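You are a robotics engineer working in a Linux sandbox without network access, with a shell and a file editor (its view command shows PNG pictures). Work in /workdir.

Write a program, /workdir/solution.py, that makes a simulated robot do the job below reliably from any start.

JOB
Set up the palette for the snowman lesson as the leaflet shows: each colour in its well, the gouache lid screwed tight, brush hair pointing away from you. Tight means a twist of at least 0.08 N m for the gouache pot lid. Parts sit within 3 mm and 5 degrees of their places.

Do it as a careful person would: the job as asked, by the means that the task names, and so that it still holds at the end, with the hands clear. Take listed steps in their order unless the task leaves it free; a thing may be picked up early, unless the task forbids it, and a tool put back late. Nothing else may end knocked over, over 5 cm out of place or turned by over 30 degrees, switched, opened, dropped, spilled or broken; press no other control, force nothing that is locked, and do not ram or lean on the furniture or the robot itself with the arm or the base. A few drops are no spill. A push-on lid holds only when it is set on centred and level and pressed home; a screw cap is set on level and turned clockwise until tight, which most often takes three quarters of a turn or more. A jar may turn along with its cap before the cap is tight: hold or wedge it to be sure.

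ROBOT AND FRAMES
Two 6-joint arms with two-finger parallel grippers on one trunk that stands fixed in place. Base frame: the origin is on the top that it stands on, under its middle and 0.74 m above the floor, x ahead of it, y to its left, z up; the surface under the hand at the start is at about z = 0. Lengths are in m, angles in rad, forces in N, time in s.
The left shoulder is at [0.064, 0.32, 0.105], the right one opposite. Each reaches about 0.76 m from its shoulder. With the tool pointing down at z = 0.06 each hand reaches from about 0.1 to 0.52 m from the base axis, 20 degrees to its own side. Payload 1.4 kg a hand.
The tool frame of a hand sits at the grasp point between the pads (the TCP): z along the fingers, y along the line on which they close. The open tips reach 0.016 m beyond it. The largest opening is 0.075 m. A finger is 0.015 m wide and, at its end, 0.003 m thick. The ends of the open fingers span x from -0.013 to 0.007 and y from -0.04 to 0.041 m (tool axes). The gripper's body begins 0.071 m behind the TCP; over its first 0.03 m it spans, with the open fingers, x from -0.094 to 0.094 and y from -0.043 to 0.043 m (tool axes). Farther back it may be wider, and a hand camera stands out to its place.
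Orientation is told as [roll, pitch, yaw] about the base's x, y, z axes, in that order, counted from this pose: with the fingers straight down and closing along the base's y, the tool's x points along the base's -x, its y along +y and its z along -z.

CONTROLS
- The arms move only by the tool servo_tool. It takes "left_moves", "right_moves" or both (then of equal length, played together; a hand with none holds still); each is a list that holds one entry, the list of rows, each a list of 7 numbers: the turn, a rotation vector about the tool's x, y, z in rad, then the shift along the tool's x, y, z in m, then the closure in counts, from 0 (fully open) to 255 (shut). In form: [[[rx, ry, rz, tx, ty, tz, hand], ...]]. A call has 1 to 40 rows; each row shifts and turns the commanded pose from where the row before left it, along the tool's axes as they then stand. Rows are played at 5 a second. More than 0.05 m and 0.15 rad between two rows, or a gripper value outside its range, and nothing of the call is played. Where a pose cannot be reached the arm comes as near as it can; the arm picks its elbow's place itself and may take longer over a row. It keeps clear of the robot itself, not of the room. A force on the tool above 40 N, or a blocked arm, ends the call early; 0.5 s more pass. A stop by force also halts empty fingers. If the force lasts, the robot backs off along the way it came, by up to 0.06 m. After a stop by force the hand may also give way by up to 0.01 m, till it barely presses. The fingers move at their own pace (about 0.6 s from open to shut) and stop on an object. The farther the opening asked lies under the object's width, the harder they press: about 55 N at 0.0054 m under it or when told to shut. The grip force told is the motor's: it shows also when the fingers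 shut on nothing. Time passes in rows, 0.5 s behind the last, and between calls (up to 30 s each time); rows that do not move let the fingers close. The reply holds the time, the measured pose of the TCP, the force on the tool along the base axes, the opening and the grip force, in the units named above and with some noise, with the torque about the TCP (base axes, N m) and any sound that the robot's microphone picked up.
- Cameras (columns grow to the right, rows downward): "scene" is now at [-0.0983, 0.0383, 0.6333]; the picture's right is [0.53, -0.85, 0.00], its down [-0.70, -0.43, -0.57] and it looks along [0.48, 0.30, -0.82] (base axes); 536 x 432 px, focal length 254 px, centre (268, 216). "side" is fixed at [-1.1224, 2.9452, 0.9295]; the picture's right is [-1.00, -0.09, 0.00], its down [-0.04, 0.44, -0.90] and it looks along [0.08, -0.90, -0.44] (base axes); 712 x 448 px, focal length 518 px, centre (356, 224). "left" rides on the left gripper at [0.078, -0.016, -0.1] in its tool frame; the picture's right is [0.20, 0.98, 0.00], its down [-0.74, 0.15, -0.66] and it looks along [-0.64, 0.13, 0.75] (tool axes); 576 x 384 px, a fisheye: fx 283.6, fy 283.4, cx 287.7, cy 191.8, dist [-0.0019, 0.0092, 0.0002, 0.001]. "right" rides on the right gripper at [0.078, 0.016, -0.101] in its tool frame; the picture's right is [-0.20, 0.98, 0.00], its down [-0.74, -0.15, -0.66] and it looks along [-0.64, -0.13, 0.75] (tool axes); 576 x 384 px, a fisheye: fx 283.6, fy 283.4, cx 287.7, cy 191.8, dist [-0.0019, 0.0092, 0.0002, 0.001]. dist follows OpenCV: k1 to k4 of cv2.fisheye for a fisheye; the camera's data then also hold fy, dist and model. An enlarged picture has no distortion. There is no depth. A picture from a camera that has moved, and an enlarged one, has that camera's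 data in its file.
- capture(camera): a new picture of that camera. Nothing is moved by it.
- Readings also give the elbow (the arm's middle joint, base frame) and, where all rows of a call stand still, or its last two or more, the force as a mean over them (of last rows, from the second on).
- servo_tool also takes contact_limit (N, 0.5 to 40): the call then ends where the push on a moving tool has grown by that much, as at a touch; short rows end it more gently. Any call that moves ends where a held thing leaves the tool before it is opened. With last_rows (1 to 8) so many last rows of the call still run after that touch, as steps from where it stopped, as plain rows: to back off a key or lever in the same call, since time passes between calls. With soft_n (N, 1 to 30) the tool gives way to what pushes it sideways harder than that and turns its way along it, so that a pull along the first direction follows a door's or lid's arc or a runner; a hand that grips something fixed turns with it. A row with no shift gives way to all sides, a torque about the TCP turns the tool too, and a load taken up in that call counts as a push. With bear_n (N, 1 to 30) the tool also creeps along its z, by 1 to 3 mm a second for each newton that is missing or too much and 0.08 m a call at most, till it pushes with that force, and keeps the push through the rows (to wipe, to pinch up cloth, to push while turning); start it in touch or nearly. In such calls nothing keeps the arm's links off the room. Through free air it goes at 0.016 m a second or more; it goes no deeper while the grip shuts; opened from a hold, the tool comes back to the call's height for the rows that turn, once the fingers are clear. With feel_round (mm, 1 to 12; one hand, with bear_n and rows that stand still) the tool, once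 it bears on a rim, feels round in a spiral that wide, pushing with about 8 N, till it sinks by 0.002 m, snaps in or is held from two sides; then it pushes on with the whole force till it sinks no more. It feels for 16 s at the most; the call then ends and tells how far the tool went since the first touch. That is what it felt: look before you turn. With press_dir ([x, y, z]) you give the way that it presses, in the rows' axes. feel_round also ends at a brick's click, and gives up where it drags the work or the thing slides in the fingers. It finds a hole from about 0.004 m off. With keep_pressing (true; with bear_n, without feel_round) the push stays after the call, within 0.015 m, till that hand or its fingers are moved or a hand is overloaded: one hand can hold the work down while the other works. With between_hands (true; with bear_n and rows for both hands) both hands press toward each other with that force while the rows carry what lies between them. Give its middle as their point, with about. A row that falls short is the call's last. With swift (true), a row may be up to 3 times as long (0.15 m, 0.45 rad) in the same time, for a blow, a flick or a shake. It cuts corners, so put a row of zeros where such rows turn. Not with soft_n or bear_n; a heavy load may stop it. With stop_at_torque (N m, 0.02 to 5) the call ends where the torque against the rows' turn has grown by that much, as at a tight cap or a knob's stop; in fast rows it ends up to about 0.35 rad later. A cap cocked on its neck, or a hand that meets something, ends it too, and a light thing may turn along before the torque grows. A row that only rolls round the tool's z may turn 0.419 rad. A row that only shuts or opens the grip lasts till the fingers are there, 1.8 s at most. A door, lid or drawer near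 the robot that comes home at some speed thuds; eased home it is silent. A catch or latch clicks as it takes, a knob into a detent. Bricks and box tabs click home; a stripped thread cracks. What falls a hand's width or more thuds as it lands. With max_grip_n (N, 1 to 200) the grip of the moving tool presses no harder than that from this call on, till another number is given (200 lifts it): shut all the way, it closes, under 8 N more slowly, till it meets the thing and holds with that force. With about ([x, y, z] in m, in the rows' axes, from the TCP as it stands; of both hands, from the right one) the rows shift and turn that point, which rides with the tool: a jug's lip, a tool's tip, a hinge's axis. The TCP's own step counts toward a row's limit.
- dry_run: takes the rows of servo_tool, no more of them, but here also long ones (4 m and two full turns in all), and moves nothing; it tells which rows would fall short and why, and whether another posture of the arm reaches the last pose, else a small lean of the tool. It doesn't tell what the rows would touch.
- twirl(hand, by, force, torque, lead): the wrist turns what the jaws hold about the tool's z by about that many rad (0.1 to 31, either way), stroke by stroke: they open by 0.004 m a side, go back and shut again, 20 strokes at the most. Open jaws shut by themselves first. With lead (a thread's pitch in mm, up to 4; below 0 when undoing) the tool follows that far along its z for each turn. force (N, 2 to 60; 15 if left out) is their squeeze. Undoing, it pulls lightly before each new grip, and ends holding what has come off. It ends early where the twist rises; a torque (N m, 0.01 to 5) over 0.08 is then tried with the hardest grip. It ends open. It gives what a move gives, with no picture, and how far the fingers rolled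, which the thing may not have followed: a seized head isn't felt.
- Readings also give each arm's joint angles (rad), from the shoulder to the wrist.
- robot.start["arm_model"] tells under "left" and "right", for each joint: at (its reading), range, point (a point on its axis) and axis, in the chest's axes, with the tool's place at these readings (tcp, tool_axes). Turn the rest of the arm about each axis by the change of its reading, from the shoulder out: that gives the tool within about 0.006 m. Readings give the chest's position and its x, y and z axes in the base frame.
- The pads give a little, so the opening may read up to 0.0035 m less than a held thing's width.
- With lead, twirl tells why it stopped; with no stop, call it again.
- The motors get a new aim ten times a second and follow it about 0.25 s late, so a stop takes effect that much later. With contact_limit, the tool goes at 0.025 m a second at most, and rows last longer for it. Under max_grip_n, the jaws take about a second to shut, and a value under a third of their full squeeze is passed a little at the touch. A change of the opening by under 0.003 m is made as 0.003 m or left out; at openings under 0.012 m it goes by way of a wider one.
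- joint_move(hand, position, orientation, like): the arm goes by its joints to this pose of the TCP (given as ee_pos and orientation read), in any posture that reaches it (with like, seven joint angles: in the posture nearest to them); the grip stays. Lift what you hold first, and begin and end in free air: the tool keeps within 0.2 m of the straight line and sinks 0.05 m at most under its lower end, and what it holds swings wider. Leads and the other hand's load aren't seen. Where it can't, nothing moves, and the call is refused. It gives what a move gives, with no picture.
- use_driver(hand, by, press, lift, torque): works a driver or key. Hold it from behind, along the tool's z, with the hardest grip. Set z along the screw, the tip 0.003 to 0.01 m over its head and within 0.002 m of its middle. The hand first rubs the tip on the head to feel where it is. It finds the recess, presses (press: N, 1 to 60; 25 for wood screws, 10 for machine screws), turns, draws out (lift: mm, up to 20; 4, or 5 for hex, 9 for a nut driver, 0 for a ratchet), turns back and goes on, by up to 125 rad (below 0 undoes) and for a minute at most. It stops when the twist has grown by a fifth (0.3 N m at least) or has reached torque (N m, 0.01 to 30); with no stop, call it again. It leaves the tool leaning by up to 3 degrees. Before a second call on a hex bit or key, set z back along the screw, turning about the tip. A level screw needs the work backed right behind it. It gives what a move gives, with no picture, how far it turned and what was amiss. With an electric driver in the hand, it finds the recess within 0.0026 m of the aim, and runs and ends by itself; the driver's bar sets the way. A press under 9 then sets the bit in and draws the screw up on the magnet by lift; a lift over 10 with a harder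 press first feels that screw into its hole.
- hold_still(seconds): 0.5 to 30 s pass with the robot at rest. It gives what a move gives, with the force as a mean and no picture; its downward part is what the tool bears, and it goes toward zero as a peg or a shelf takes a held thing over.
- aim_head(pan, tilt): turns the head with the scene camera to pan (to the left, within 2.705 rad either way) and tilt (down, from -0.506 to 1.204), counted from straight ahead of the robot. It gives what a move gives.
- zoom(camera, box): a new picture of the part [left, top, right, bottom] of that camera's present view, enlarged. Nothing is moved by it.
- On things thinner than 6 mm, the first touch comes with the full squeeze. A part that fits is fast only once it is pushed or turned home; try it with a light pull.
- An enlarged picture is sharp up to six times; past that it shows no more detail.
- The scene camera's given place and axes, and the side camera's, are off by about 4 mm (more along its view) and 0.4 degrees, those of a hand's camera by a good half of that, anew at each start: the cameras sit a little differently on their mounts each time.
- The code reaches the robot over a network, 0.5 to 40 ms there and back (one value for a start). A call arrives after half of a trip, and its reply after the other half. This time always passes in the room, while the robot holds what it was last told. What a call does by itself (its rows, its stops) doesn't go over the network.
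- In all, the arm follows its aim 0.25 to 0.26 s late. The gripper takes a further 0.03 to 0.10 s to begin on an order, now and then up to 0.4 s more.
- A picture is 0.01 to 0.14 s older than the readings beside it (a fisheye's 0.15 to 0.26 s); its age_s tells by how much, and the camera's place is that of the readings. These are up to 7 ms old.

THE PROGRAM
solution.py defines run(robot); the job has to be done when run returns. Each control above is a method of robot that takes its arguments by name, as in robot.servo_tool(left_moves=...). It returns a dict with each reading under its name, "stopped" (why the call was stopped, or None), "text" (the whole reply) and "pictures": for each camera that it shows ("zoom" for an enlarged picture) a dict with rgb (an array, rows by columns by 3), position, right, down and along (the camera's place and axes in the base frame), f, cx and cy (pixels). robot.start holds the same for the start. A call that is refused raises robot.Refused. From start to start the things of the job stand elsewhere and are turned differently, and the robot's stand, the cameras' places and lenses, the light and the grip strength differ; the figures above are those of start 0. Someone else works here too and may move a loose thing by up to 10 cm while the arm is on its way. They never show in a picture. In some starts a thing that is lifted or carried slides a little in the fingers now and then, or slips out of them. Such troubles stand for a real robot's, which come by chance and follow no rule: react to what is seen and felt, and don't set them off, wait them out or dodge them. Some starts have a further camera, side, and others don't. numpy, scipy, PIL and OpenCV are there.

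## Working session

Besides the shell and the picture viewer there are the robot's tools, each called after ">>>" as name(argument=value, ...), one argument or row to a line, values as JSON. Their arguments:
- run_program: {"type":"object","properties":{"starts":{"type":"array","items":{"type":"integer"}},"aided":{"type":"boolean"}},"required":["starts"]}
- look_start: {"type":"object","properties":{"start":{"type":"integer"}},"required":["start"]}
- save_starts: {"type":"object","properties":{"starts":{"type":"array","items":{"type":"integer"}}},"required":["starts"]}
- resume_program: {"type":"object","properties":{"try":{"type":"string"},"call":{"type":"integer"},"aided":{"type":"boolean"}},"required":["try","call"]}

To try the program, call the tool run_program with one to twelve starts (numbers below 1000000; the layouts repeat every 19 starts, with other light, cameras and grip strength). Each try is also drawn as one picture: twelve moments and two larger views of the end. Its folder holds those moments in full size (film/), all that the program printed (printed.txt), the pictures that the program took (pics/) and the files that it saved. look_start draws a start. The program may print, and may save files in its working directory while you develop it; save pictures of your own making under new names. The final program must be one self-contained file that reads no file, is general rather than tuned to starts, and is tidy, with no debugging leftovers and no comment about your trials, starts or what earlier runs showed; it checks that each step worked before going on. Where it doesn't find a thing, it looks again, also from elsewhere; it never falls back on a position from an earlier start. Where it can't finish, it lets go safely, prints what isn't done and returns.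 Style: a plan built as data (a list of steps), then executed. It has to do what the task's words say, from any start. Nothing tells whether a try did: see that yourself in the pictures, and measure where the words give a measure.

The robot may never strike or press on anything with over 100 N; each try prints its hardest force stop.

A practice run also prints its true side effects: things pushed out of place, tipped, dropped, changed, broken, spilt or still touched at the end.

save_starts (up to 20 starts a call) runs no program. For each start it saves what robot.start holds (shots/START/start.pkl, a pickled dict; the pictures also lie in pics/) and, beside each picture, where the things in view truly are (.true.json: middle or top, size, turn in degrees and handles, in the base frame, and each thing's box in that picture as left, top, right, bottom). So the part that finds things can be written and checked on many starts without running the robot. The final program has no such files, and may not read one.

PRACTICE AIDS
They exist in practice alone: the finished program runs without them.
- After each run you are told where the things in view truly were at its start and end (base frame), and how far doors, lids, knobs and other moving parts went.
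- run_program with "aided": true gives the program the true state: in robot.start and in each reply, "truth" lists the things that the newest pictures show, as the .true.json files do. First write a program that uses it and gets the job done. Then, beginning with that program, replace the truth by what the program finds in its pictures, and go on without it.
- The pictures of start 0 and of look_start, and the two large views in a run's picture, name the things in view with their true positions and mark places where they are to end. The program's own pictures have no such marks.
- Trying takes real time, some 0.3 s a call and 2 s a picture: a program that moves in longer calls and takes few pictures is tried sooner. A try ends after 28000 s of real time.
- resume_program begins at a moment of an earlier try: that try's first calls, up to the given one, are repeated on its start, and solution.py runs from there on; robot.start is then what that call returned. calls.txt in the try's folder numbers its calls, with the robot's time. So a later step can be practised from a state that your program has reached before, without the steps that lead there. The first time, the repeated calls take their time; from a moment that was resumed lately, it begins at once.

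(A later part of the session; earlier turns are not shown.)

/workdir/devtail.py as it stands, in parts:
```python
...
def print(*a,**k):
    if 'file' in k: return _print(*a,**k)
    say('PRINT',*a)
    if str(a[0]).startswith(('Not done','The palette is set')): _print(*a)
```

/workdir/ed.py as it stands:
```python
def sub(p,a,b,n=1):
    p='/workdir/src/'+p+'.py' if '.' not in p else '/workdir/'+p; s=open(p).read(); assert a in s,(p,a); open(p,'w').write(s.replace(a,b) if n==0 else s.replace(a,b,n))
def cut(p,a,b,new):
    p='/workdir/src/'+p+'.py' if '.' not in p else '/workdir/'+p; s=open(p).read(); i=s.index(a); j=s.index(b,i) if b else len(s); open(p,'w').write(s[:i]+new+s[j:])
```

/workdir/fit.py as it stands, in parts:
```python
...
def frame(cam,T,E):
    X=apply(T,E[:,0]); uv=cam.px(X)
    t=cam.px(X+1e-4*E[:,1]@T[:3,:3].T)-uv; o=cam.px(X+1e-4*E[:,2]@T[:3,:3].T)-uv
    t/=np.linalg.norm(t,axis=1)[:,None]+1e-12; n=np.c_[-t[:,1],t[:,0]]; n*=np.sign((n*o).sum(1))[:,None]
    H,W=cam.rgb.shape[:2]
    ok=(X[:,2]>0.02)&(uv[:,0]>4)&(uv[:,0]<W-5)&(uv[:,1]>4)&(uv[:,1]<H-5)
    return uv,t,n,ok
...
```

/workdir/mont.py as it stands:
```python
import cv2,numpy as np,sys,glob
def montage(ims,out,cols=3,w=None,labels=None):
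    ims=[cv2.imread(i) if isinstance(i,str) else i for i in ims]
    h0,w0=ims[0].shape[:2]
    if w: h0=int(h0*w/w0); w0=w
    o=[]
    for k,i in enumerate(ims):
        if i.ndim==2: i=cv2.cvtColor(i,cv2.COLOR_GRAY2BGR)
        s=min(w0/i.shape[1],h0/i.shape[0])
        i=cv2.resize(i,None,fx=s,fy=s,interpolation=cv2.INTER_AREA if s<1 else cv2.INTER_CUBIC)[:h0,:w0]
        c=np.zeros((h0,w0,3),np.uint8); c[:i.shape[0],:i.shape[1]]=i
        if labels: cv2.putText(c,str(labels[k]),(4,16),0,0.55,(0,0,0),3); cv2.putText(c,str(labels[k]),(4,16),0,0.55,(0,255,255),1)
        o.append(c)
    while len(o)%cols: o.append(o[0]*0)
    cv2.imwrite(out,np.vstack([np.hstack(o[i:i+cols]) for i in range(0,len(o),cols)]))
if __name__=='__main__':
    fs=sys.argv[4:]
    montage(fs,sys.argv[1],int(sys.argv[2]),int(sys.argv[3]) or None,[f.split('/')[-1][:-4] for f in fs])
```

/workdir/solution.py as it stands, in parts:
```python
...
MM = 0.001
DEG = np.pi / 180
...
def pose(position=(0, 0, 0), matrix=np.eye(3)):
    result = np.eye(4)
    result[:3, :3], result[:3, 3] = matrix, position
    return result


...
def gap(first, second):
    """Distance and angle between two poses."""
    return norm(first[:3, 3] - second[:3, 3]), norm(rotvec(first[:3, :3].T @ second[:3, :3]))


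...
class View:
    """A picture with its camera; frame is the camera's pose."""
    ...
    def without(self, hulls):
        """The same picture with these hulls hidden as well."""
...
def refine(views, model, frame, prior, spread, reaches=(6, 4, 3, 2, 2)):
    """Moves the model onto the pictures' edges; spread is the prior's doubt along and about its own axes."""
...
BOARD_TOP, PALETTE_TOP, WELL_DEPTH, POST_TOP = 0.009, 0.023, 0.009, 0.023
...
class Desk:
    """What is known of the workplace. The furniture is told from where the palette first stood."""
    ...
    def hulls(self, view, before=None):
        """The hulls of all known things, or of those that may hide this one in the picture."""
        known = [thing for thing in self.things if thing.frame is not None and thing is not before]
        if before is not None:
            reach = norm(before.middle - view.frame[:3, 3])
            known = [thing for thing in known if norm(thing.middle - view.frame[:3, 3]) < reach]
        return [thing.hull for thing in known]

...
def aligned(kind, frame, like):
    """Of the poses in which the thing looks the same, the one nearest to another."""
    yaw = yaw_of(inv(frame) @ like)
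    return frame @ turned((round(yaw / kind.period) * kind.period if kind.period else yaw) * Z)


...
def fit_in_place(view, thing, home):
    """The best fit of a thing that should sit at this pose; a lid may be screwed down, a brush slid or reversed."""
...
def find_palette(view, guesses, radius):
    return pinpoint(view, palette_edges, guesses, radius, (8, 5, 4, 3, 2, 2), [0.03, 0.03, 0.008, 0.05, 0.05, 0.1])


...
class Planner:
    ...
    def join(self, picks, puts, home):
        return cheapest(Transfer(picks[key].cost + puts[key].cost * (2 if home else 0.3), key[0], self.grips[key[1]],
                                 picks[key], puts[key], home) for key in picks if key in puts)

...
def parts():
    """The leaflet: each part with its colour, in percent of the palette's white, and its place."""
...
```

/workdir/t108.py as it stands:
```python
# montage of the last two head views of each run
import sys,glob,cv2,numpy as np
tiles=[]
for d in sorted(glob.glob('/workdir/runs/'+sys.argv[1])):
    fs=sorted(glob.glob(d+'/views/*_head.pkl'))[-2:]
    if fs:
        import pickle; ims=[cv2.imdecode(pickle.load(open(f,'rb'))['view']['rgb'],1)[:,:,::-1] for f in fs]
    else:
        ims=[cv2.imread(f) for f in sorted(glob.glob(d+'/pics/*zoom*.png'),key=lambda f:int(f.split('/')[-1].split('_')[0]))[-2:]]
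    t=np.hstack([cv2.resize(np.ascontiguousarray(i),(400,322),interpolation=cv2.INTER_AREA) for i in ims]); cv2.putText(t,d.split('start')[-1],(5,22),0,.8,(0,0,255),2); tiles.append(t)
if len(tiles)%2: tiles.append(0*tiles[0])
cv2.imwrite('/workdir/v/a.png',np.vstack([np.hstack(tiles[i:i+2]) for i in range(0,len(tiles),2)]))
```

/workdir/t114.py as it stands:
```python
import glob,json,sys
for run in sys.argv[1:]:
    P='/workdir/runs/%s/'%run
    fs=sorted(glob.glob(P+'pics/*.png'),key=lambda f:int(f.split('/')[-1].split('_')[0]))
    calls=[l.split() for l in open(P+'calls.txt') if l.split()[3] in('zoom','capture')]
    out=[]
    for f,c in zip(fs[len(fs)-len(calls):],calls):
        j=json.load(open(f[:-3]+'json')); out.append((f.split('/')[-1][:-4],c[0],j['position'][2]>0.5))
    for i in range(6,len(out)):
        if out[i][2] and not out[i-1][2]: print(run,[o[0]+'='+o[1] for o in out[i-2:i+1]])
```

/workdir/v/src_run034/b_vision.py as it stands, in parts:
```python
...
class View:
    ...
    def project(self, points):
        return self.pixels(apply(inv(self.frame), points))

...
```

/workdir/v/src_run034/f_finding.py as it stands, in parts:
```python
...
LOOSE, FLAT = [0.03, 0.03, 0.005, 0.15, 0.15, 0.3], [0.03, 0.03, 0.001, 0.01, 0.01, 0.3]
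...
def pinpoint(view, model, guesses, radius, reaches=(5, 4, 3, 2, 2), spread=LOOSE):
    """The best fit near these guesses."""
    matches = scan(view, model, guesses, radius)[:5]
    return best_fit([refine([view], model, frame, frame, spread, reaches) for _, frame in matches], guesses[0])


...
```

View /workdir/v/a.png

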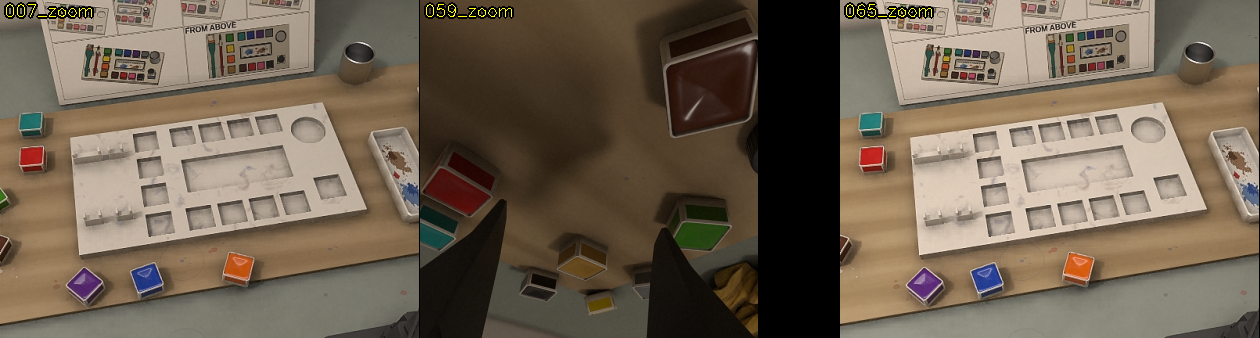

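>>> run_program(
  starts=[169,172,174,178,179],
)

```text
start 169: the program ran to its end; ended at 860 s after 512 calls; force stops 0; side effects: none; picture: runs/035_start169/film.png
truly, at the start (base frame, m): ochre paint pan middle [0.319, 0.325, 0.02], turned 31.0 degrees; orange paint pan middle [0.142, 0.131, 0.011], turned 156.0 degrees; lemon paint pan middle [0.397, 0.333, 0.02], turned 20.0 degrees; leaf green paint pan middle [0.252, 0.145, 0.02], turned -66.0 degrees; turquoise paint pan middle [0.487, 0.164, 0.02], turned -5.0 degrees; cobalt paint pan middle [0.338, 0.164, 0.02], turned 155.0 degrees; violet paint pan middle [0.207, 0.021, 0.02], turned -34.0 degrees; grey paint pan middle [0.487, 0.292, 0.02], turned -166.0 degrees; sienna paint pan middle [0.352, 0.271, 0.02], turned -85.0 degrees; red paint pan middle [0.419, 0.135, 0.02], turned -94.0 degrees; rose paint pan middle [0.285, 0.203, 0.02], turned -88.0 degrees; black paint pan middle [0.427, 0.221, 0.02], turned -28.0 degrees; mixing dish middle [0.3, -0.385, 0.02], turned 0.0 degrees; steel dipper middle [0.505, -0.406, 0.032], turned 140.0 degrees; square gouache pot middle [0.124, 0.027, 0.023], turned -139.0 degrees; teal wash brush middle [0.349, -0.475, 0.029], turned 0.0 degrees
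truly, at the end (base frame, m): ochre paint pan middle [0.278, -0.03, 0.025], turned 0.0 degrees; orange paint pan middle [0.326, -0.03, 0.025], turned -90.0 degrees; lemon paint pan middle [0.374, -0.03, 0.025], turned 179.0 degrees; leaf green paint pan middle [0.422, -0.03, 0.025], turned -90.0 degrees; turquoise paint pan middle [0.422, -0.085, 0.025], turned -1.0 degrees; cobalt paint pan middle [0.422, -0.129, 0.025], turned -179.0 degrees; violet paint pan middle [0.423, -0.172, 0.025], turned -90.0 degrees; grey paint pan middle [0.422, -0.217, 0.025], turned -1.0 degrees; sienna paint pan middle [0.278, -0.085, 0.025], turned -90.0 degrees; red paint pan middle [0.278, -0.129, 0.025], turned 0.0 degrees; rose paint pan middle [0.278, -0.173, 0.025], turned -90.0 degrees; black paint pan middle [0.278, -0.217, 0.025], turned -89.0 degrees; mixing dish middle [0.35, -0.151, 0.025], turned -90.0 degrees; steel dipper middle [0.4, -0.272, 0.037], turned 20.0 degrees; square gouache pot middle [0.295, -0.272, 0.037], turned -178.0 degrees; teal wash brush middle [0.35, 0.056, 0.043], turned -1.0 degrees
The palette is set up.

start 172: the program ran to its end; ended at 784 s after 466 calls; force stops 0; side effects: none; picture: runs/035_start172/film.png
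truly, at the start (base frame, m): ochre paint pan middle [0.448, 0.593, 0.02], turned 20.0 degrees; orange paint pan middle [0.028, 0.416, 0.011], turned 76.0 degrees; lemon paint pan middle [0.455, 0.652, 0.02], turned -85.0 degrees; leaf green paint pan middle [0.052, 0.546, 0.011], turned -68.0 degrees; turquoise paint pan middle [0.486, 0.535, 0.02], turned -95.0 degrees; cobalt paint pan middle [0.235, 0.61, 0.02], turned -168.0 degrees; violet paint pan middle [0.305, 0.537, 0.02], turned 86.0 degrees; grey paint pan middle [0.369, 0.701, 0.02], turned -156.0 degrees; sienna paint pan middle [0.099, 0.683, 0.011], turned 4.0 degrees; red paint pan middle [0.407, 0.516, 0.02], turned -132.0 degrees; rose paint pan middle [0.214, 0.384, 0.02], turned -158.0 degrees; black paint pan middle [0.474, 0.744, 0.017], turned 0.0 degrees; mixing dish middle [0.291, 0.015, 0.02], turned -24.0 degrees; steel dipper middle [0.472, 0.034, 0.032], turned -14.0 degrees; square gouache pot middle [0.236, 0.54, 0.032], turned -73.0 degrees; teal wash brush middle [0.349, -0.075, 0.029], turned 0.0 degrees
truly, at the end (base frame, m): ochre paint pan middle [0.278, 0.371, 0.025], turned 0.0 degrees; orange paint pan middle [0.326, 0.37, 0.025], turned 0.0 degrees; lemon paint pan middle [0.374, 0.371, 0.025], turned -90.0 degrees; leaf green paint pan middle [0.422, 0.37, 0.025], turned -91.0 degrees; turquoise paint pan middle [0.422, 0.315, 0.025], turned -90.0 degrees; cobalt paint pan middle [0.422, 0.271, 0.025], turned 180.0 degrees; violet paint pan middle [0.422, 0.226, 0.025], turned 180.0 degrees; grey paint pan middle [0.422, 0.183, 0.025], turned 0.0 degrees; sienna paint pan middle [0.279, 0.315, 0.025], turned 90.0 degrees; red paint pan middle [0.278, 0.271, 0.025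], turned -180.0 degrees; rose paint pan middle [0.278, 0.227, 0.025], turned 180.0 degrees; black paint pan middle [0.278, 0.183, 0.025], turned 180.0 degrees; mixing dish middle [0.35, 0.249, 0.025], turned -90.0 degrees; steel dipper middle [0.4, 0.129, 0.037], turned 16.0 degrees; square gouache pot middle [0.295, 0.128, 0.037], turned 179.0 degrees; teal wash brush middle [0.349, 0.456, 0.043], turned 0.0 degrees
put the black pan in its place: no hand gets at the black pan
put the black pan in its place: no hand gets at the black pan
put the dipper in its place: the dipper does not sit in its place
The palette is set up.

start 174: the program ran to its end; ended at 988 s after 555 calls; force stops 0; side effects: none; picture: runs/035_start174/film.png
truly, at the start (base frame, m): ochre paint pan middle [0.431, 0.215, 0.02], turned -179.0 degrees; orange paint pan middle [0.31, 0.225, 0.02], turned -156.0 degrees; lemon paint pan middle [0.515, 0.302, 0.02], turned 143.0 degrees; leaf green paint pan middle [0.203, 0.174, 0.02], turned -19.0 degrees; turquoise paint pan middle [0.348, 0.34, 0.019], turned 28.0 degrees; cobalt paint pan middle [0.241, 0.238, 0.02], turned -127.0 degrees; violet paint pan middle [0.092, 0.018, 0.011], turned 50.0 degrees; grey paint pan middle [0.488, 0.174, 0.02], turned 13.0 degrees; sienna paint pan middle [0.104, 0.125, 0.011], turned 67.0 degrees; red paint pan middle [0.48, 0.112, 0.02], turned 174.0 degrees; rose paint pan middle [0.189, -0.008, 0.02], turned 146.0 degrees; black paint pan middle [0.417, 0.157, 0.02], turned -173.0 degrees; mixing dish middle [0.3, -0.385, 0.02], turned 0.0 degrees; steel dipper middle [0.457, -0.4, 0.032], turned 25.0 degrees; square gouache pot middle [0.163, 0.244, 0.028],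 turned -20.0 degrees; teal wash brush middle [0.349, -0.475, 0.029], turned 0.0 degrees
truly, at the end (base frame, m): ochre paint pan middle [0.278, -0.029, 0.025], turned -90.0 degrees; orange paint pan middle [0.326, -0.029, 0.025], turned 180.0 degrees; lemon paint pan middle [0.374, -0.03, 0.025], turned 90.0 degrees; leaf green paint pan middle [0.422, -0.03, 0.025], turned -90.0 degrees; turquoise paint pan middle [0.422, -0.085, 0.025], turned -180.0 degrees; cobalt paint pan middle [0.422, -0.129, 0.025], turned -90.0 degrees; violet paint pan middle [0.422, -0.173, 0.025], turned -90.0 degrees; grey paint pan middle [0.422, -0.217, 0.025], turned 0.0 degrees; sienna paint pan middle [0.278, -0.085, 0.025], turned 91.0 degrees; red paint pan middle [0.278, -0.128, 0.025], turned -90.0 degrees; rose paint pan middle [0.278, -0.173, 0.025], turned 90.0 degrees; black paint pan middle [0.278, -0.217, 0.025], turned -180.0 degrees; mixing dish middle [0.35, -0.151, 0.025], turned -90.0 degrees; steel dipper middle [0.399, -0.273, 0.037], turned 25.0 degrees; square gouache pot middle [0.295, -0.273, 0.037], turned 90.0 degrees; teal wash brush middle [0.348, 0.056, 0.043], turned 0.0 degrees
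put the black pan in its place: the black pan does not go into its place
The palette is set up.

start 178: the program ran to its end; ended at 742 s after 470 calls; force stops 0; side effects: none; picture: runs/035_start178/film.png
truly, at the start (base frame, m): ochre paint pan middle [0.468, 0.495, 0.02], turned -26.0 degrees; orange paint pan middle [0.182, 0.233, 0.02], turned 22.0 degrees; lemon paint pan middle [0.492, 0.612, 0.02], turned 85.0 degrees; leaf green paint pan middle [0.282, 0.553, 0.02], turned 137.0 degrees; turquoise paint pan middle [0.486, 0.435, 0.02], turned -95.0 degrees; cobalt paint pan middle [0.145, 0.384, 0.011], turned 136.0 degrees; violet paint pan middle [0.358, 0.425, 0.02], turned -79.0 degrees; grey paint pan middle [0.36, 0.614, 0.02], turned 116.0 degrees; sienna paint pan middle [0.046, 0.506, 0.011], turned 138.0 degrees; red paint pan middle [0.419, 0.435, 0.02], turned -94.0 degrees; rose paint pan middle [0.17, 0.324, 0.017], turned 3.0 degrees; black paint pan middle [0.433, 0.601, 0.02], turned 96.0 degrees; mixing dish middle [0.3, -0.085, 0.02], turned 0.0 degrees; steel dipper middle [0.449, -0.068, 0.032], turned -111.0 degrees; square gouache pot middle [0.168, 0.444, 0.029], turned 116.0 degrees; teal wash brush middle [0.349, -0.175, 0.029], turned 0.0 degrees
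truly, at the end (base frame, m): ochre paint pan middle [0.279, 0.269, 0.025], turned -90.0 degrees; orange paint pan middle [0.326, 0.27, 0.025], turned 90.0 degrees; lemon paint pan middle [0.374, 0.27, 0.025], turned -90.0 degrees; leaf green paint pan middle [0.422, 0.27, 0.025], turned -180.0 degrees; turquoise paint pan middle [0.423, 0.215, 0.025], turned -90.0 degrees; cobalt paint pan middle [0.423, 0.17, 0.025], turned -90.0 degrees; violet paint pan middle [0.422, 0.127, 0.025], turned 179.0 degrees; grey paint pan middle [0.422, 0.083, 0.025], turned 89.0 degrees; sienna paint pan middle [0.277, 0.215, 0.025], turned 0.0 degrees; red paint pan middle [0.278, 0.171, 0.025], turned -89.0 degrees; rose paint pan middle [0.279, 0.127, 0.025], turned 90.0 degrees; black paint pan middle [0.278, 0.083, 0.025], turned 90.0 degrees; mixing dish middle [0.351, 0.149, 0.025], turned -90.0 degrees; steel dipper middle [0.401, 0.027, 0.037], turned -111.0 degrees; square gouache pot middle [0.295, 0.028, 0.037], turned 0.0 degrees; teal wash brush middle [0.351, 0.355, 0.043], turned 0.0 degrees
put the cobalt pan in its place: the left arm was stopped on its way: out of reach
The palette is set up.

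start 179: the program ran to its end; ended at 908 s after 523 calls; force stops 0; side effects: none; picture: runs/035_start179/film.png
truly, at the start (base frame, m): ochre paint pan middle [0.405, 0.327, 0.02], turned 91.0 degrees; orange paint pan middle [0.216, -0.066, 0.02], turned -167.0 degrees; lemon paint pan middle [0.528, 0.289, 0.018], turned 66.0 degrees; leaf green paint pan middle [0.329, 0.213, 0.02], turned 116.0 degrees; turquoise paint pan middle [0.459, 0.341, 0.019], turned 37.0 degrees; cobalt paint pan middle [0.165, 0.284, 0.016], turned 22.0 degrees; violet paint pan middle [0.071, 0.147, 0.011], turned -92.0 degrees; grey paint pan middle [0.317, 0.347, 0.017], turned 166.0 degrees; sienna paint pan middle [0.386, 0.266, 0.02], turned 17.0 degrees; red paint pan middle [0.411, 0.115, 0.02], turned 176.0 degrees; rose paint pan middle [0.116, 0.013, 0.011], turned -62.0 degrees; black paint pan middle [0.456, 0.173, 0.02], turned 15.0 degrees; mixing dish middle [0.297, -0.366, 0.02], turned 174.0 degrees; steel dipper middle [0.513, -0.44, 0.032], turned -34.0 degrees; square gouache pot middle [0.23, 0.128, 0.032], turned 77.0 degrees; teal wash brush middle [0.349, -0.475, 0.029], turned 0.0 degrees
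truly, at the end (base frame, m): ochre paint pan middle [0.278, -0.03, 0.025], turned 90.0 degrees; orange paint pan middle [0.327, -0.031, 0.025], turned -90.0 degrees; lemon paint pan middle [0.374, -0.03, 0.025], turned 90.0 degrees; leaf green paint pan middle [0.422, -0.03, 0.025], turned 90.0 degrees; turquoise paint pan middle [0.422, -0.085, 0.025], turned -91.0 degrees; cobalt paint pan middle [0.422, -0.13, 0.025], turned -180.0 degrees; violet paint pan middle [0.422, -0.173, 0.025], turned -180.0 degrees; grey paint pan middle [0.422, -0.218, 0.025], turned 90.0 degrees; sienna paint pan middle [0.278, -0.085, 0.025], turned 0.0 degrees; red paint pan middle [0.278, -0.13, 0.025], turned 0.0 degrees; rose paint pan middle [0.278, -0.173, 0.025], turned -90.0 degrees; black paint pan middle [0.278, -0.217, 0.025], turned 0.0 degrees; mixing dish middle [0.35, -0.151, 0.025], turned -90.0 degrees; steel dipper middle [0.4, -0.272, 0.037], turned -5.0 degrees; square gouache pot middle [0.295, -0.272, 0.037], turned 0.0 degrees; teal wash brush middle [0.35, 0.056, 0.043], turned -1.0 degrees
put the turquoise pan in its place: the turquoise pan is not where it was seen
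The palette is set up.
```

```bash
cd /workdir && export OMP_NUM_THREADS=1 && python t108.py '035*' && cp v/a.png v/ends035.png && cat > t115.py <<'E'
import glob,json,cv2,numpy as np
from solution import *
def load(p):
    j=json.load(open(p[:-3]+'json')); j['rgb']=cv2.imread(p)[:,:,::-1].copy(); return View(j)
OFF={0:0,1:0,4:0,6:0,7:-.1,9:-.1,15:-.35,13:-.6,**{k:-.4 for k in(2,3,8,11,14,17)},**{k:-.5 for k in(5,10,12,16,18)}}
for d in sorted(glob.glob('runs/03[45]_*')):
    fs=sorted(glob.glob(d+'/pics/*zoom.png'),key=lambda f:int(f.split('/')[-1].split('_')[0]))[-3:]
    vs=[load(f) for f in fs]; things=parts(); pal=pose((0.35,0.285+OFF[int(d.split('start')[1])%19],PALETTE_TOP)); desk=Desk(pal,things,[])
    f=find_palette(vs[0],[pal],0.02)
    for _ in range(2):
        for t in things: t.frame=f.frame@t.home
        f=refine([v.without(desk.hulls(v)) for v in vs],palette_edges,f.frame,f.frame,np.repeat([3*MM,.4*DEG],3),(4,3,2,2))
    out=[]
    for t in things[-3:]:
        v=vs[1+int(t.home[1,3]<0)]; home=f.frame@t.home
        g=fit_in_place(v.without(desk.hulls(v,t)),t,home); rel=inv(home)@aligned(t.kind,g.frame,home)
        out.append('%s %s %.1fdeg'%(t.name,(rel[:3,3]*1e3).round(1),gap(rel,np.eye(4))[1]/DEG))
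    print(d[-3:],' | '.join(out),flush=True)
E
python t115.py; python t114.py 035_start172 035_start174 035_start179 034_start165; cmp solution.py runs/035_start179/solution.py && echo same
```

```text
165 lid [-1.7  0.9 -3.9] 0.9deg | wash brush [-0.8 -0.1  0. ] 0.4deg | round brush [ 2.1 -0.6  0. ] 0.1deg
166 lid [-1.6  0.8 -3.5] 1.0deg | wash brush [ 0.1 -0.2  0. ] 0.5deg | round brush [0.7 0.2 0. ] 0.3deg
167 lid [-2.4  1.1 -2.4] 0.5deg | wash brush [ 0.4 -0.9  0. ] 0.0deg | round brush [1.8 0.2 0. ] 0.2deg
170 lid [-1.9  0.6 -3.9] 0.7deg | wash brush [ 0.7 -0.1  0. ] 0.4deg | round brush [2.1 0.3 0. ] 0.4deg
187 lid [-1.6  1.  -3.7] 0.7deg | wash brush [-1.3  0.3  0. ] 0.3deg | round brush [2.  0.8 0. ] 0.1deg
169 lid [-1.5  0.8 -3.8] 0.8deg | wash brush [ 0.7 -0.4  0. ] 0.6deg | round brush [ 0.5 -0.7  0. ] 0.1deg
172 lid [-2.7 -0.8 -2.2] 0.7deg | wash brush [-0.9  0.1  0. ] 0.3deg | round brush [ 0.8 -0.1  0. ] 0.1deg
174 lid [-1.9  0.3 -3.9] 0.6deg | wash brush [-0.8  0.5 -0. ] 0.3deg | round brush [1.  0.2 0. ] 0.1deg
178 lid [-2.1 -0.7 -3.6] 0.8deg | wash brush [ 1.5 -0.9 -0. ] 0.0deg | round brush [ 2.6 -0.2  0. ] 0.4deg
179 lid [-2.   0.3 -3.8] 0.7deg | wash brush [1.2 0.1 0. ] 0.5deg | round brush [ 0.1 -0.7  0. ] 0.2deg
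035_start172 ['271_zoom=239', '277_zoom=245', '281_zoom=248']
035_start172 ['499_zoom=455', '506_zoom=461', '508_zoom=463']
035_start174 ['383_zoom=342', '391_zoom=349', '401_zoom=358']
035_start174 ['592_zoom=542', '598_zoom=548', '601_zoom=551']
035_start179 ['160_zoom=135', '170_zoom=144', '175_zoom=148']
035_start179 ['558_zoom=510', '564_zoom=516', '567_zoom=519']
034_start165 ['304_zoom=267', '310_zoom=273', '321_zoom=282']
034_start165 ['567_zoom=518', '573_zoom=524', '576_zoom=527']
same
```

View /workdir/v/ends035.png

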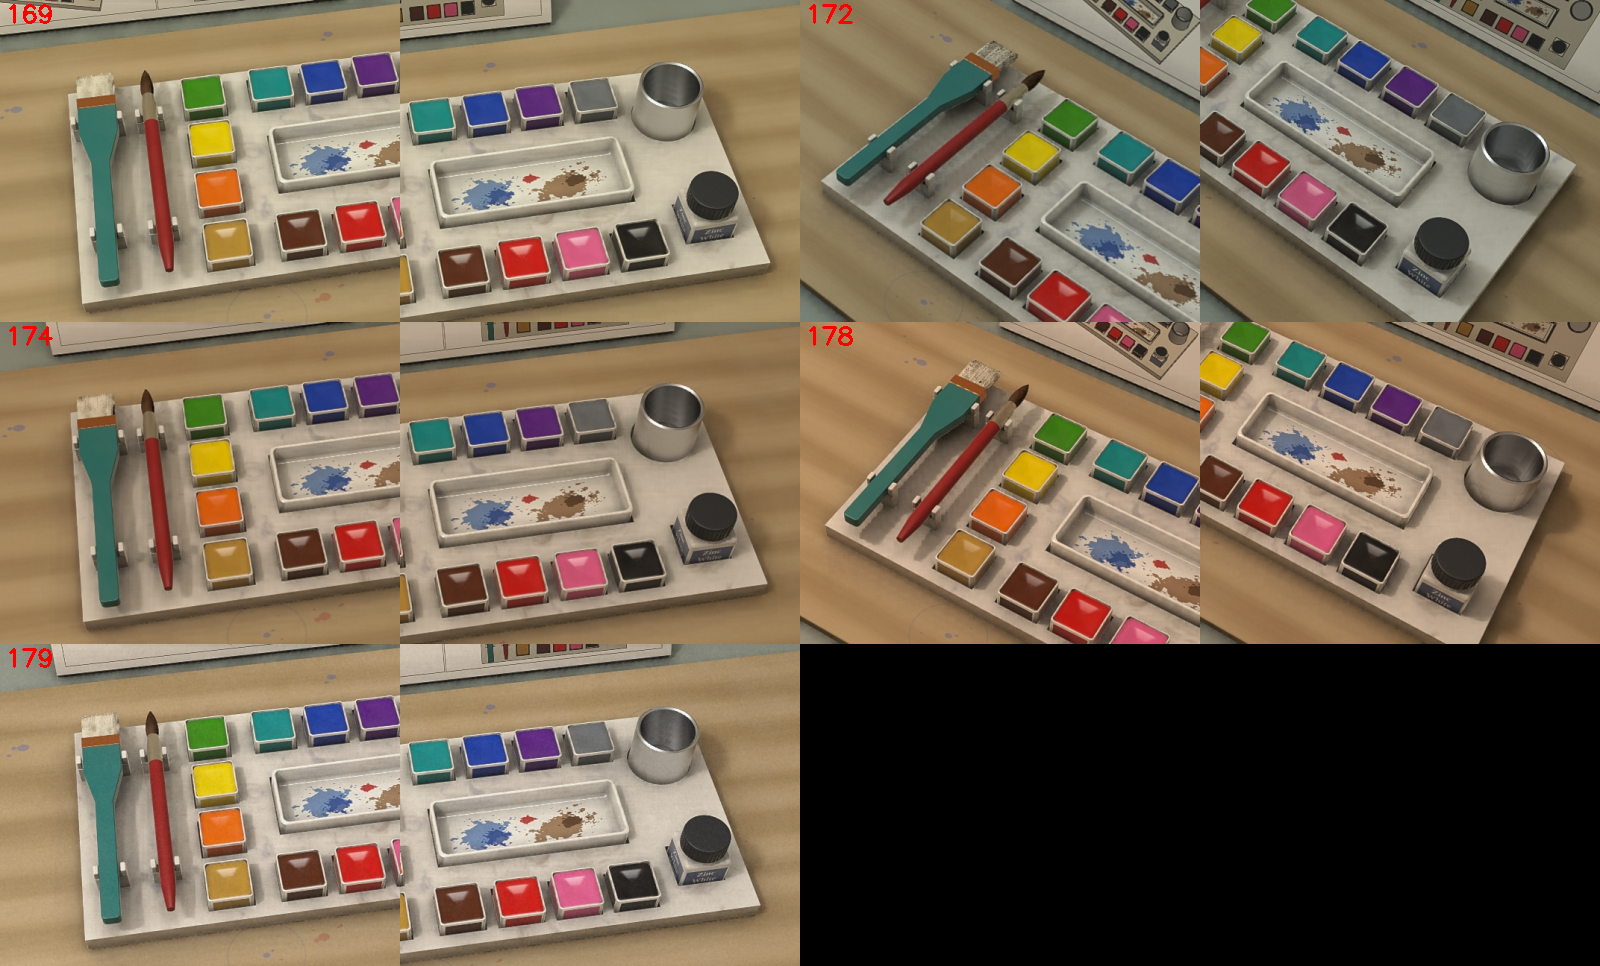

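```bash
cd /workdir && export OMP_NUM_THREADS=1 && grep -H "CONFIRMED round brush" runs/*/trace.txt | grep TRUE | sed 's#runs/##; s#/trace.txt:\[[^]]*\]##' | cut -c1-170 | tail -14; echo; grep -H " CONFIRMED round brush" runs/02[58]*/trace.txt runs/031*/trace.txt | grep -v "NOT CONF" | sed 's#runs/##; s#/trace.txt:\[[^]]*\]##' | cut -c1-90 | awk '{print $1,$6}' | tr '\n' ';'; echo; grep -h -B2 -A12 crimson shots/19/*.true.json shots/19/pics/*scene.true.json start0/pics/*.true.json 2>/dev/null | tr -d ' \n' | grep -oE '\{[^{}]*crimson[^{}]*\}' | head -2; grep -n "ROUND_BRUSH" -A6 src/c_shapes.py | head -30; grep -n "0.0009" e*.py | cut -c1-220
```

```text
020_start1 NOT CONFIRMED round brush 0.87 (2.7 0.3 -0.0 | 0.0 -0.0 -0.2) TRUE rel home [-9.  0. 34.] yaw 0.0 tilt 0
020_start1 NOT CONFIRMED round brush 0.88 (3.5 0.2 0.1 | -0.0 -0.0 -0.2) TRUE rel home [-9.  0. 34.] yaw 0.0 tilt 0
020_start1 CONFIRMED round brush 0.90 (0.9 0.2 0.1 | -0.0 -0.0 -0.3) TRUE rel home [-9.  0. 34.] yaw 0.0 tilt 0
023_start63 CONFIRMED round brush 0.84 (1.6 0.3 0.1 | 0.0 -0.1 -0.4) TRUE rel home [  -0.9 -550.   -14. ] yaw 0.0 tilt 0
023_start70 CONFIRMED round brush 0.88 (0.2 -0.7 0.1 | -0.0 -0.0 -0.2) TRUE rel home [   0.1 -550.   -14. ] yaw 0.0 tilt 0

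025_start71 (1.0;025_start73 (0.9;025_start74 (0.3;025_start75 (0.7;025_start82 (-0.7;025_start88 (0.8;025_start89 (0.7;028_start102 (-0.2;028_start102 (-0.1;028_start103 (1.9;028_start108 (0.8;028_start109 (1.4;028_start127 (1.0;028_start90 (0.2;028_start96 (0.7;028_start98 (0.9;031_start134 (1.6;031_start136 (-0.7;031_start140 (0.3;031_start141 (1.4;031_start146 (0.7;031_start147 (0.5;031_start148 (0.4;031_start150 (1.5;
177:ROUND_BRUSH = Kind(round_brush_edges, (0.096, HANDLE_RADIUS), 2 * HANDLE_RADIUS, 0.005, 2 * np.pi,
178-                   np.array([-0.033, 0, 0.0085]), 2 * HANDLE_RADIUS, SPOTS * [4, 0.1, 0] + [-0.05, 0, HANDLE_RADIUS])
179-
180-
181-def middle_of(kind, frame):
182-    return apply(frame, kind.height / 2 * Z)
183-
e21.py:4:sub('i_job','(0, CRADLES[1], 0.0146)','(0.0009, CRADLES[1], 0.0146)')
```

```bash
cd /workdir && export OMP_NUM_THREADS=1 && cat e21.py | cut -c1-200 | head -8; grep -n "RESTS\|BRUSH_AXIS\|CRADLES" src/*.py | cut -c1-190 | head; python - <<'E'
import glob,json,collections
c=collections.Counter()
for f in glob.glob('/workdir/shots/*/pics/*.true.json')+glob.glob('/workdir/shots/*/*.true.json'):
    j=json.load(open(f)); j=j if isinstance(j,list) else next(v for v in j.values() if isinstance(v,list))
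    for x in j:
        if 'brush' in x['name']: c[(x['name'][:7],(x.get('centre') or x.get('middle'))[0],(x.get('centre') or x.get('middle'))[2],str(x.get('size')))]+=1
print(c.most_common(6))
E
cat > t116.py <<'E'
exec(open('t115.py').read().split("for d in")[0])
for d in sorted(glob.glob('runs/03[145]_*')):
    al=sorted(glob.glob(d+'/pics/*zoom.png'),key=lambda f:int(f.split('/')[-1].split('_')[0]))
    things=parts(); pal=pose((0.35,0.285+OFF[int(d.split('start')[1])%19],PALETTE_TOP)); desk=Desk(pal,things,[])
    vs=[load(f) for f in al[:11]]
    f=find_palette(vs[0],[pal],0.02); f=refine(vs[:1],palette_edges,f.frame,f.frame,np.repeat([3*MM,.4*DEG],3),(3,2,2)); out=[]
    for t,y in((things[-2],-0.36),(things[-1],-0.42)):
        home=f.frame@pose((0,y,t.home[2,3]-0.014)); v=min(vs[1:],key=lambda v:norm(v.project(home[:3,3])-v.size/2))
        g=pinpoint(v,t.kind.edges,[home],0.02,(5,4,3,2,2),0.3*np.array(FLAT)); out.append('%s %.2f %s'%(t.name[:5],g.score,((inv(home)@g.frame)[:3,3]*1e3).round(1)))
    if '031' in d:
        vs=[load(f) for f in al[-3:]]; f=find_palette(vs[0],[pal],0.02)
        for _ in range(2):
            for t in things: t.frame=f.frame@t.home
            f=refine([v.without(desk.hulls(v)) for v in vs],palette_edges,f.frame,f.frame,np.repeat([3*MM,.4*DEG],3),(4,3,2,2))
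        t=things[-1]; home=f.frame@t.home; g=fit_in_place(vs[1].without(desk.hulls(vs[1],t)),t,home); out.append('END %.1f'%((inv(home)@g.frame)[0,3]*1e3))
    print(d[-3:],' | '.join(out),flush=True)
E
python t116.py
```

```text
from ed import *
sub('f_finding','(45 * DEG, 65 * DEG, 90 * DEG)','(45 * DEG, 65 * DEG, 90 * DEG, np.pi)')
sub('f_finding','span, axes = 2 * np.pi if tilt else kind.period, [X]','span, axes = 2 * np.pi if tilt % np.pi else kind.period, [X]')
sub('i_job','(0, CRADLES[1], 0.0146)','(0.0009, CRADLES[1], 0.0146)')
sub('i_job','ATTEMPTS = 10','ATTEMPTS = 20')
sub('h_grasps','cost += sum(shift < 0.015','cost += 2 * sum(shift < 0.015')
src/c_shapes.py:6:BRUSH_AXIS, POT_SHOULDER, POT_NECK = 0.02, 0.0305, 0.0139
src/e_desk.py:5:BRUSH_RESTS, CRADLES = (-0.360, -0.420), (0.171, 0.130)
src/e_desk.py:114:        for frame, rests, ground in ((self.origin, BRUSH_RESTS, BOARD_TOP), (self.palette, CRADLES, PALETTE_TOP)):
src/e_desk.py:117:                return ground + BRUSH_AXIS
src/f_finding.py:217:            in_rests = view.on_level(view.project(point), ground + BRUSH_AXIS)
src/f_finding.py:218:            point = in_rests if desk.rest_level(in_rests) == ground + BRUSH_AXIS else point
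src/i_job.py:14:        Thing("wash brush", WASH_BRUSH, (22, 51, 51), (0, CRADLES[0], 0.0155), entry=POST_TOP - 0.0155),
src/i_job.py:15:        Thing("round brush", ROUND_BRUSH, (61, 19, 18), (0.0009, CRADLES[1], 0.0146), entry=POST_TOP - 0.0146)]
[(('teal wa', 0.349, 0.029, '[0.198, 0.03, 0.009]'), 152), (('crimson', 0.35, 0.029, '[0.191, 0.012, 0.011]'), 4)]
134 wash  0.89 [ 0.  -0.1  0. ] | round 0.88 [ 1.1 -0.   0. ] | END 1.6
136 wash  0.95 [-0.1 -0.6  0. ] | round 0.88 [ 1.  -0.6  0. ] | END 0.0
140 wash  0.89 [ 0.2 -0.5  0. ] | round 0.91 [ 1.3 -0.4  0. ] | END 0.8
141 wash  0.96 [-0.1 -0.6  0. ] | round 0.89 [ 1.  -0.6  0. ] | END 1.5
146 wash  0.94 [ 0.  -0.2  0. ] | round 0.94 [ 1.  -0.3  0. ] | END 0.4
147 wash  0.96 [-0.2 -0.6  0. ] | round 0.87 [ 1.  -0.7  0. ] | END 0.7
148 wash  0.95 [ 0.  -0.7  0. ] | round 0.89 [ 1.2 -0.9  0. ] | END 1.0
150 wash  0.95 [ 0.1 -0.6  0. ] | round 0.90 [ 1.1 -0.6  0. ] | END 2.1
165 wash  0.95 [-0.2 -0.5  0. ] | round 0.90 [ 0.9 -0.4  0. ]
166 wash  0.96 [-0.1 -0.6  0. ] | round 0.87 [ 1.1 -0.6  0. ]
167 wash  0.93 [ 0.1 -0.5  0. ] | round 0.90 [ 1.2 -0.6  0. ]
170 wash  0.94 [-0.1 -0.6  0. ] | round 0.90 [ 1.1 -0.6  0. ]
187 wash  0.94 [-0.2 -0.6  0. ] | round 0.88 [ 0.9 -0.6  0. ]
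169 wash  0.94 [-0.2 -0.5  0. ] | round 0.89 [ 1.  -0.5  0. ]
172 wash  0.86 [ 0.  -0.2  0. ] | round 0.88 [ 1.1 -0.2  0. ]
174 wash  0.96 [ 0.  -0.6  0. ] | round 0.90 [ 1.2 -0.7  0. ]
178 wash  0.89 [ 0.2 -0.5  0. ] | round 0.90 [ 1.3 -0.4  0. ]
179 wash  0.95 [ 0.  -0.8  0. ] | round 0.89 [ 1.2 -0.8  0.1]
```

```bash
cd /workdir && export OMP_NUM_THREADS=1 && cat > t117.py <<'E'
import glob,json,numpy as np
from mont import montage
def near(run,target,r):
    out=[]
    for f in sorted(glob.glob('runs/%s/pics/*zoom.png'%run),key=lambda f:int(f.split('/')[-1].split('_')[0])):
        j=json.load(open(f[:-3]+'json')); p=np.array(j['position'])
        if p[2]>.4: continue
        import cv2; h,w=cv2.imread(f).shape[:2]
        ray=np.array(j['along'])+(w/2-j['cx'])/j['f']*np.array(j['right'])+(h/2-j['cy'])/j['f']*np.array(j['down'])
        q=p+ray*(0.04-p[2])/ray[2]
        if np.linalg.norm(q[:2]-target)<r: out.append(f)
    return out
fs=['runs/035_start179/pics/170_zoom.png','runs/035_start172/pics/277_zoom.png']+near('035_start172',(.474,.744),.05)[:3]
fs+=['runs/035_start174/pics/383_zoom.png','runs/035_start174/pics/391_zoom.png']+near('034_start165',(.4,-.472),.04)[:6]+near('035_start172',(.4,.128),.04)[:7]
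montage(fs,'v/a.png',5,256,[f.split('start')[1][:3]+':'+f.split('/')[-1][:-9] for f in fs])
E
python t117.py; cat runs/03[45]_*/printed.txt | sort | uniq -c; grep -nE "open\(|pickle|truth|debug|layout|start [0-9]" solution.py
```

```text
     10 The palette is set up.
      2 put the black pan in its place: no hand gets at the black pan
      1 put the black pan in its place: the black pan does not go into its place
      1 put the cobalt pan in its place: the left arm was stopped on its way: out of reach
      2 put the dipper in its place: the dipper does not sit in its place
      1 put the leaf green pan in its place: the leaf green pan is not where it was seen
      1 put the round brush in its place: the round brush does not sit in its place
      1 put the turquoise pan in its place: the turquoise pan is not where it was seen
```

View /workdir/v/a.png

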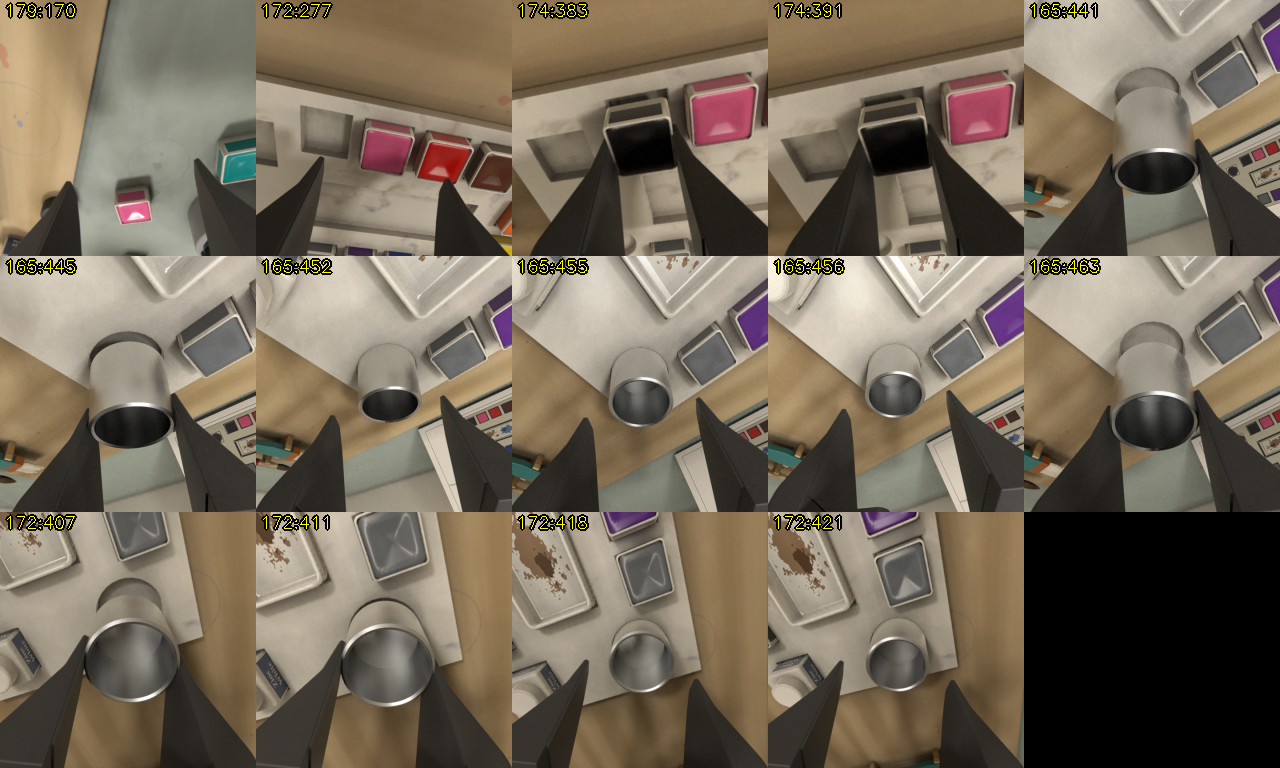

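```bash
cd /workdir && export OMP_NUM_THREADS=1 && python - <<'E'
import glob,json,numpy as np,cv2
from mont import montage
P='runs/035_start172/pics/'
fs=sorted(glob.glob(P+'*zoom.png'),key=lambda f:int(f.split('/')[-1].split('_')[0]))
J={f:json.load(open(f[:-3]+'json')) for f in fs}
def px(f,p):
    j=J[f]; d=np.array(p)-j['position']; z=d@j['along']; return np.array([j['cx']+j['f']*(d@j['right'])/z,j['cy']+j['f']*(d@j['down'])/z])
num=lambda f:int(f.split('/')[-1].split('_')[0])
head=[f for f in fs if J[f]['position'][2]>.5]
print([num(f) for f in head])
sel=[]
for grp in ([f for f in head if num(f)<40],[f for f in head if 275<num(f)<300],[f for f in head if 300<=num(f)<400]):
    if grp: sel.append(min(grp,key=lambda f:np.linalg.norm(px(f,(.474,.744,.02))-np.array(cv2.imread(f).shape[1::-1])/2)))
sel+=[f for f in fs if f not in head and num(f)>281][:3]
montage(sel,'v/a.png',3,400,[num(f) for f in sel])
E
```

```text
[6, 7, 8, 9, 10, 11, 12, 13, 14, 15, 16, 19, 20, 21, 22, 23, 24, 25, 26, 27, 28, 29, 281, 282, 283, 284, 285, 286, 287, 288, 289, 290, 291, 292, 294, 295, 296, 297, 298, 299, 300, 301, 302, 303, 304, 305, 508, 509, 510]
```

View /workdir/v/a.png

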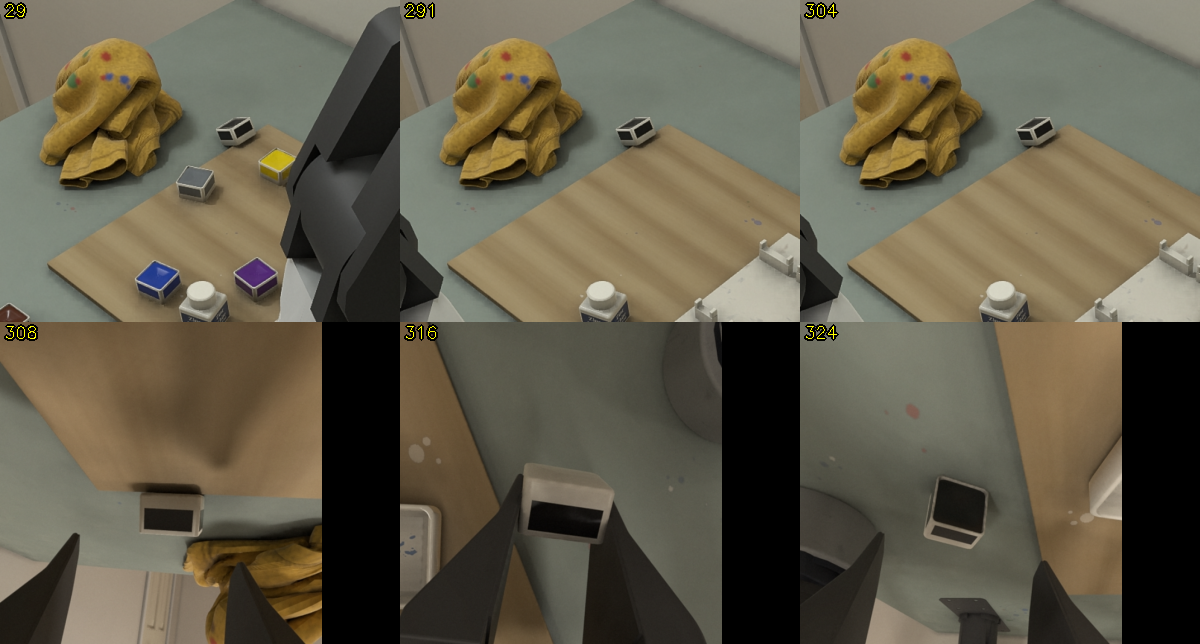

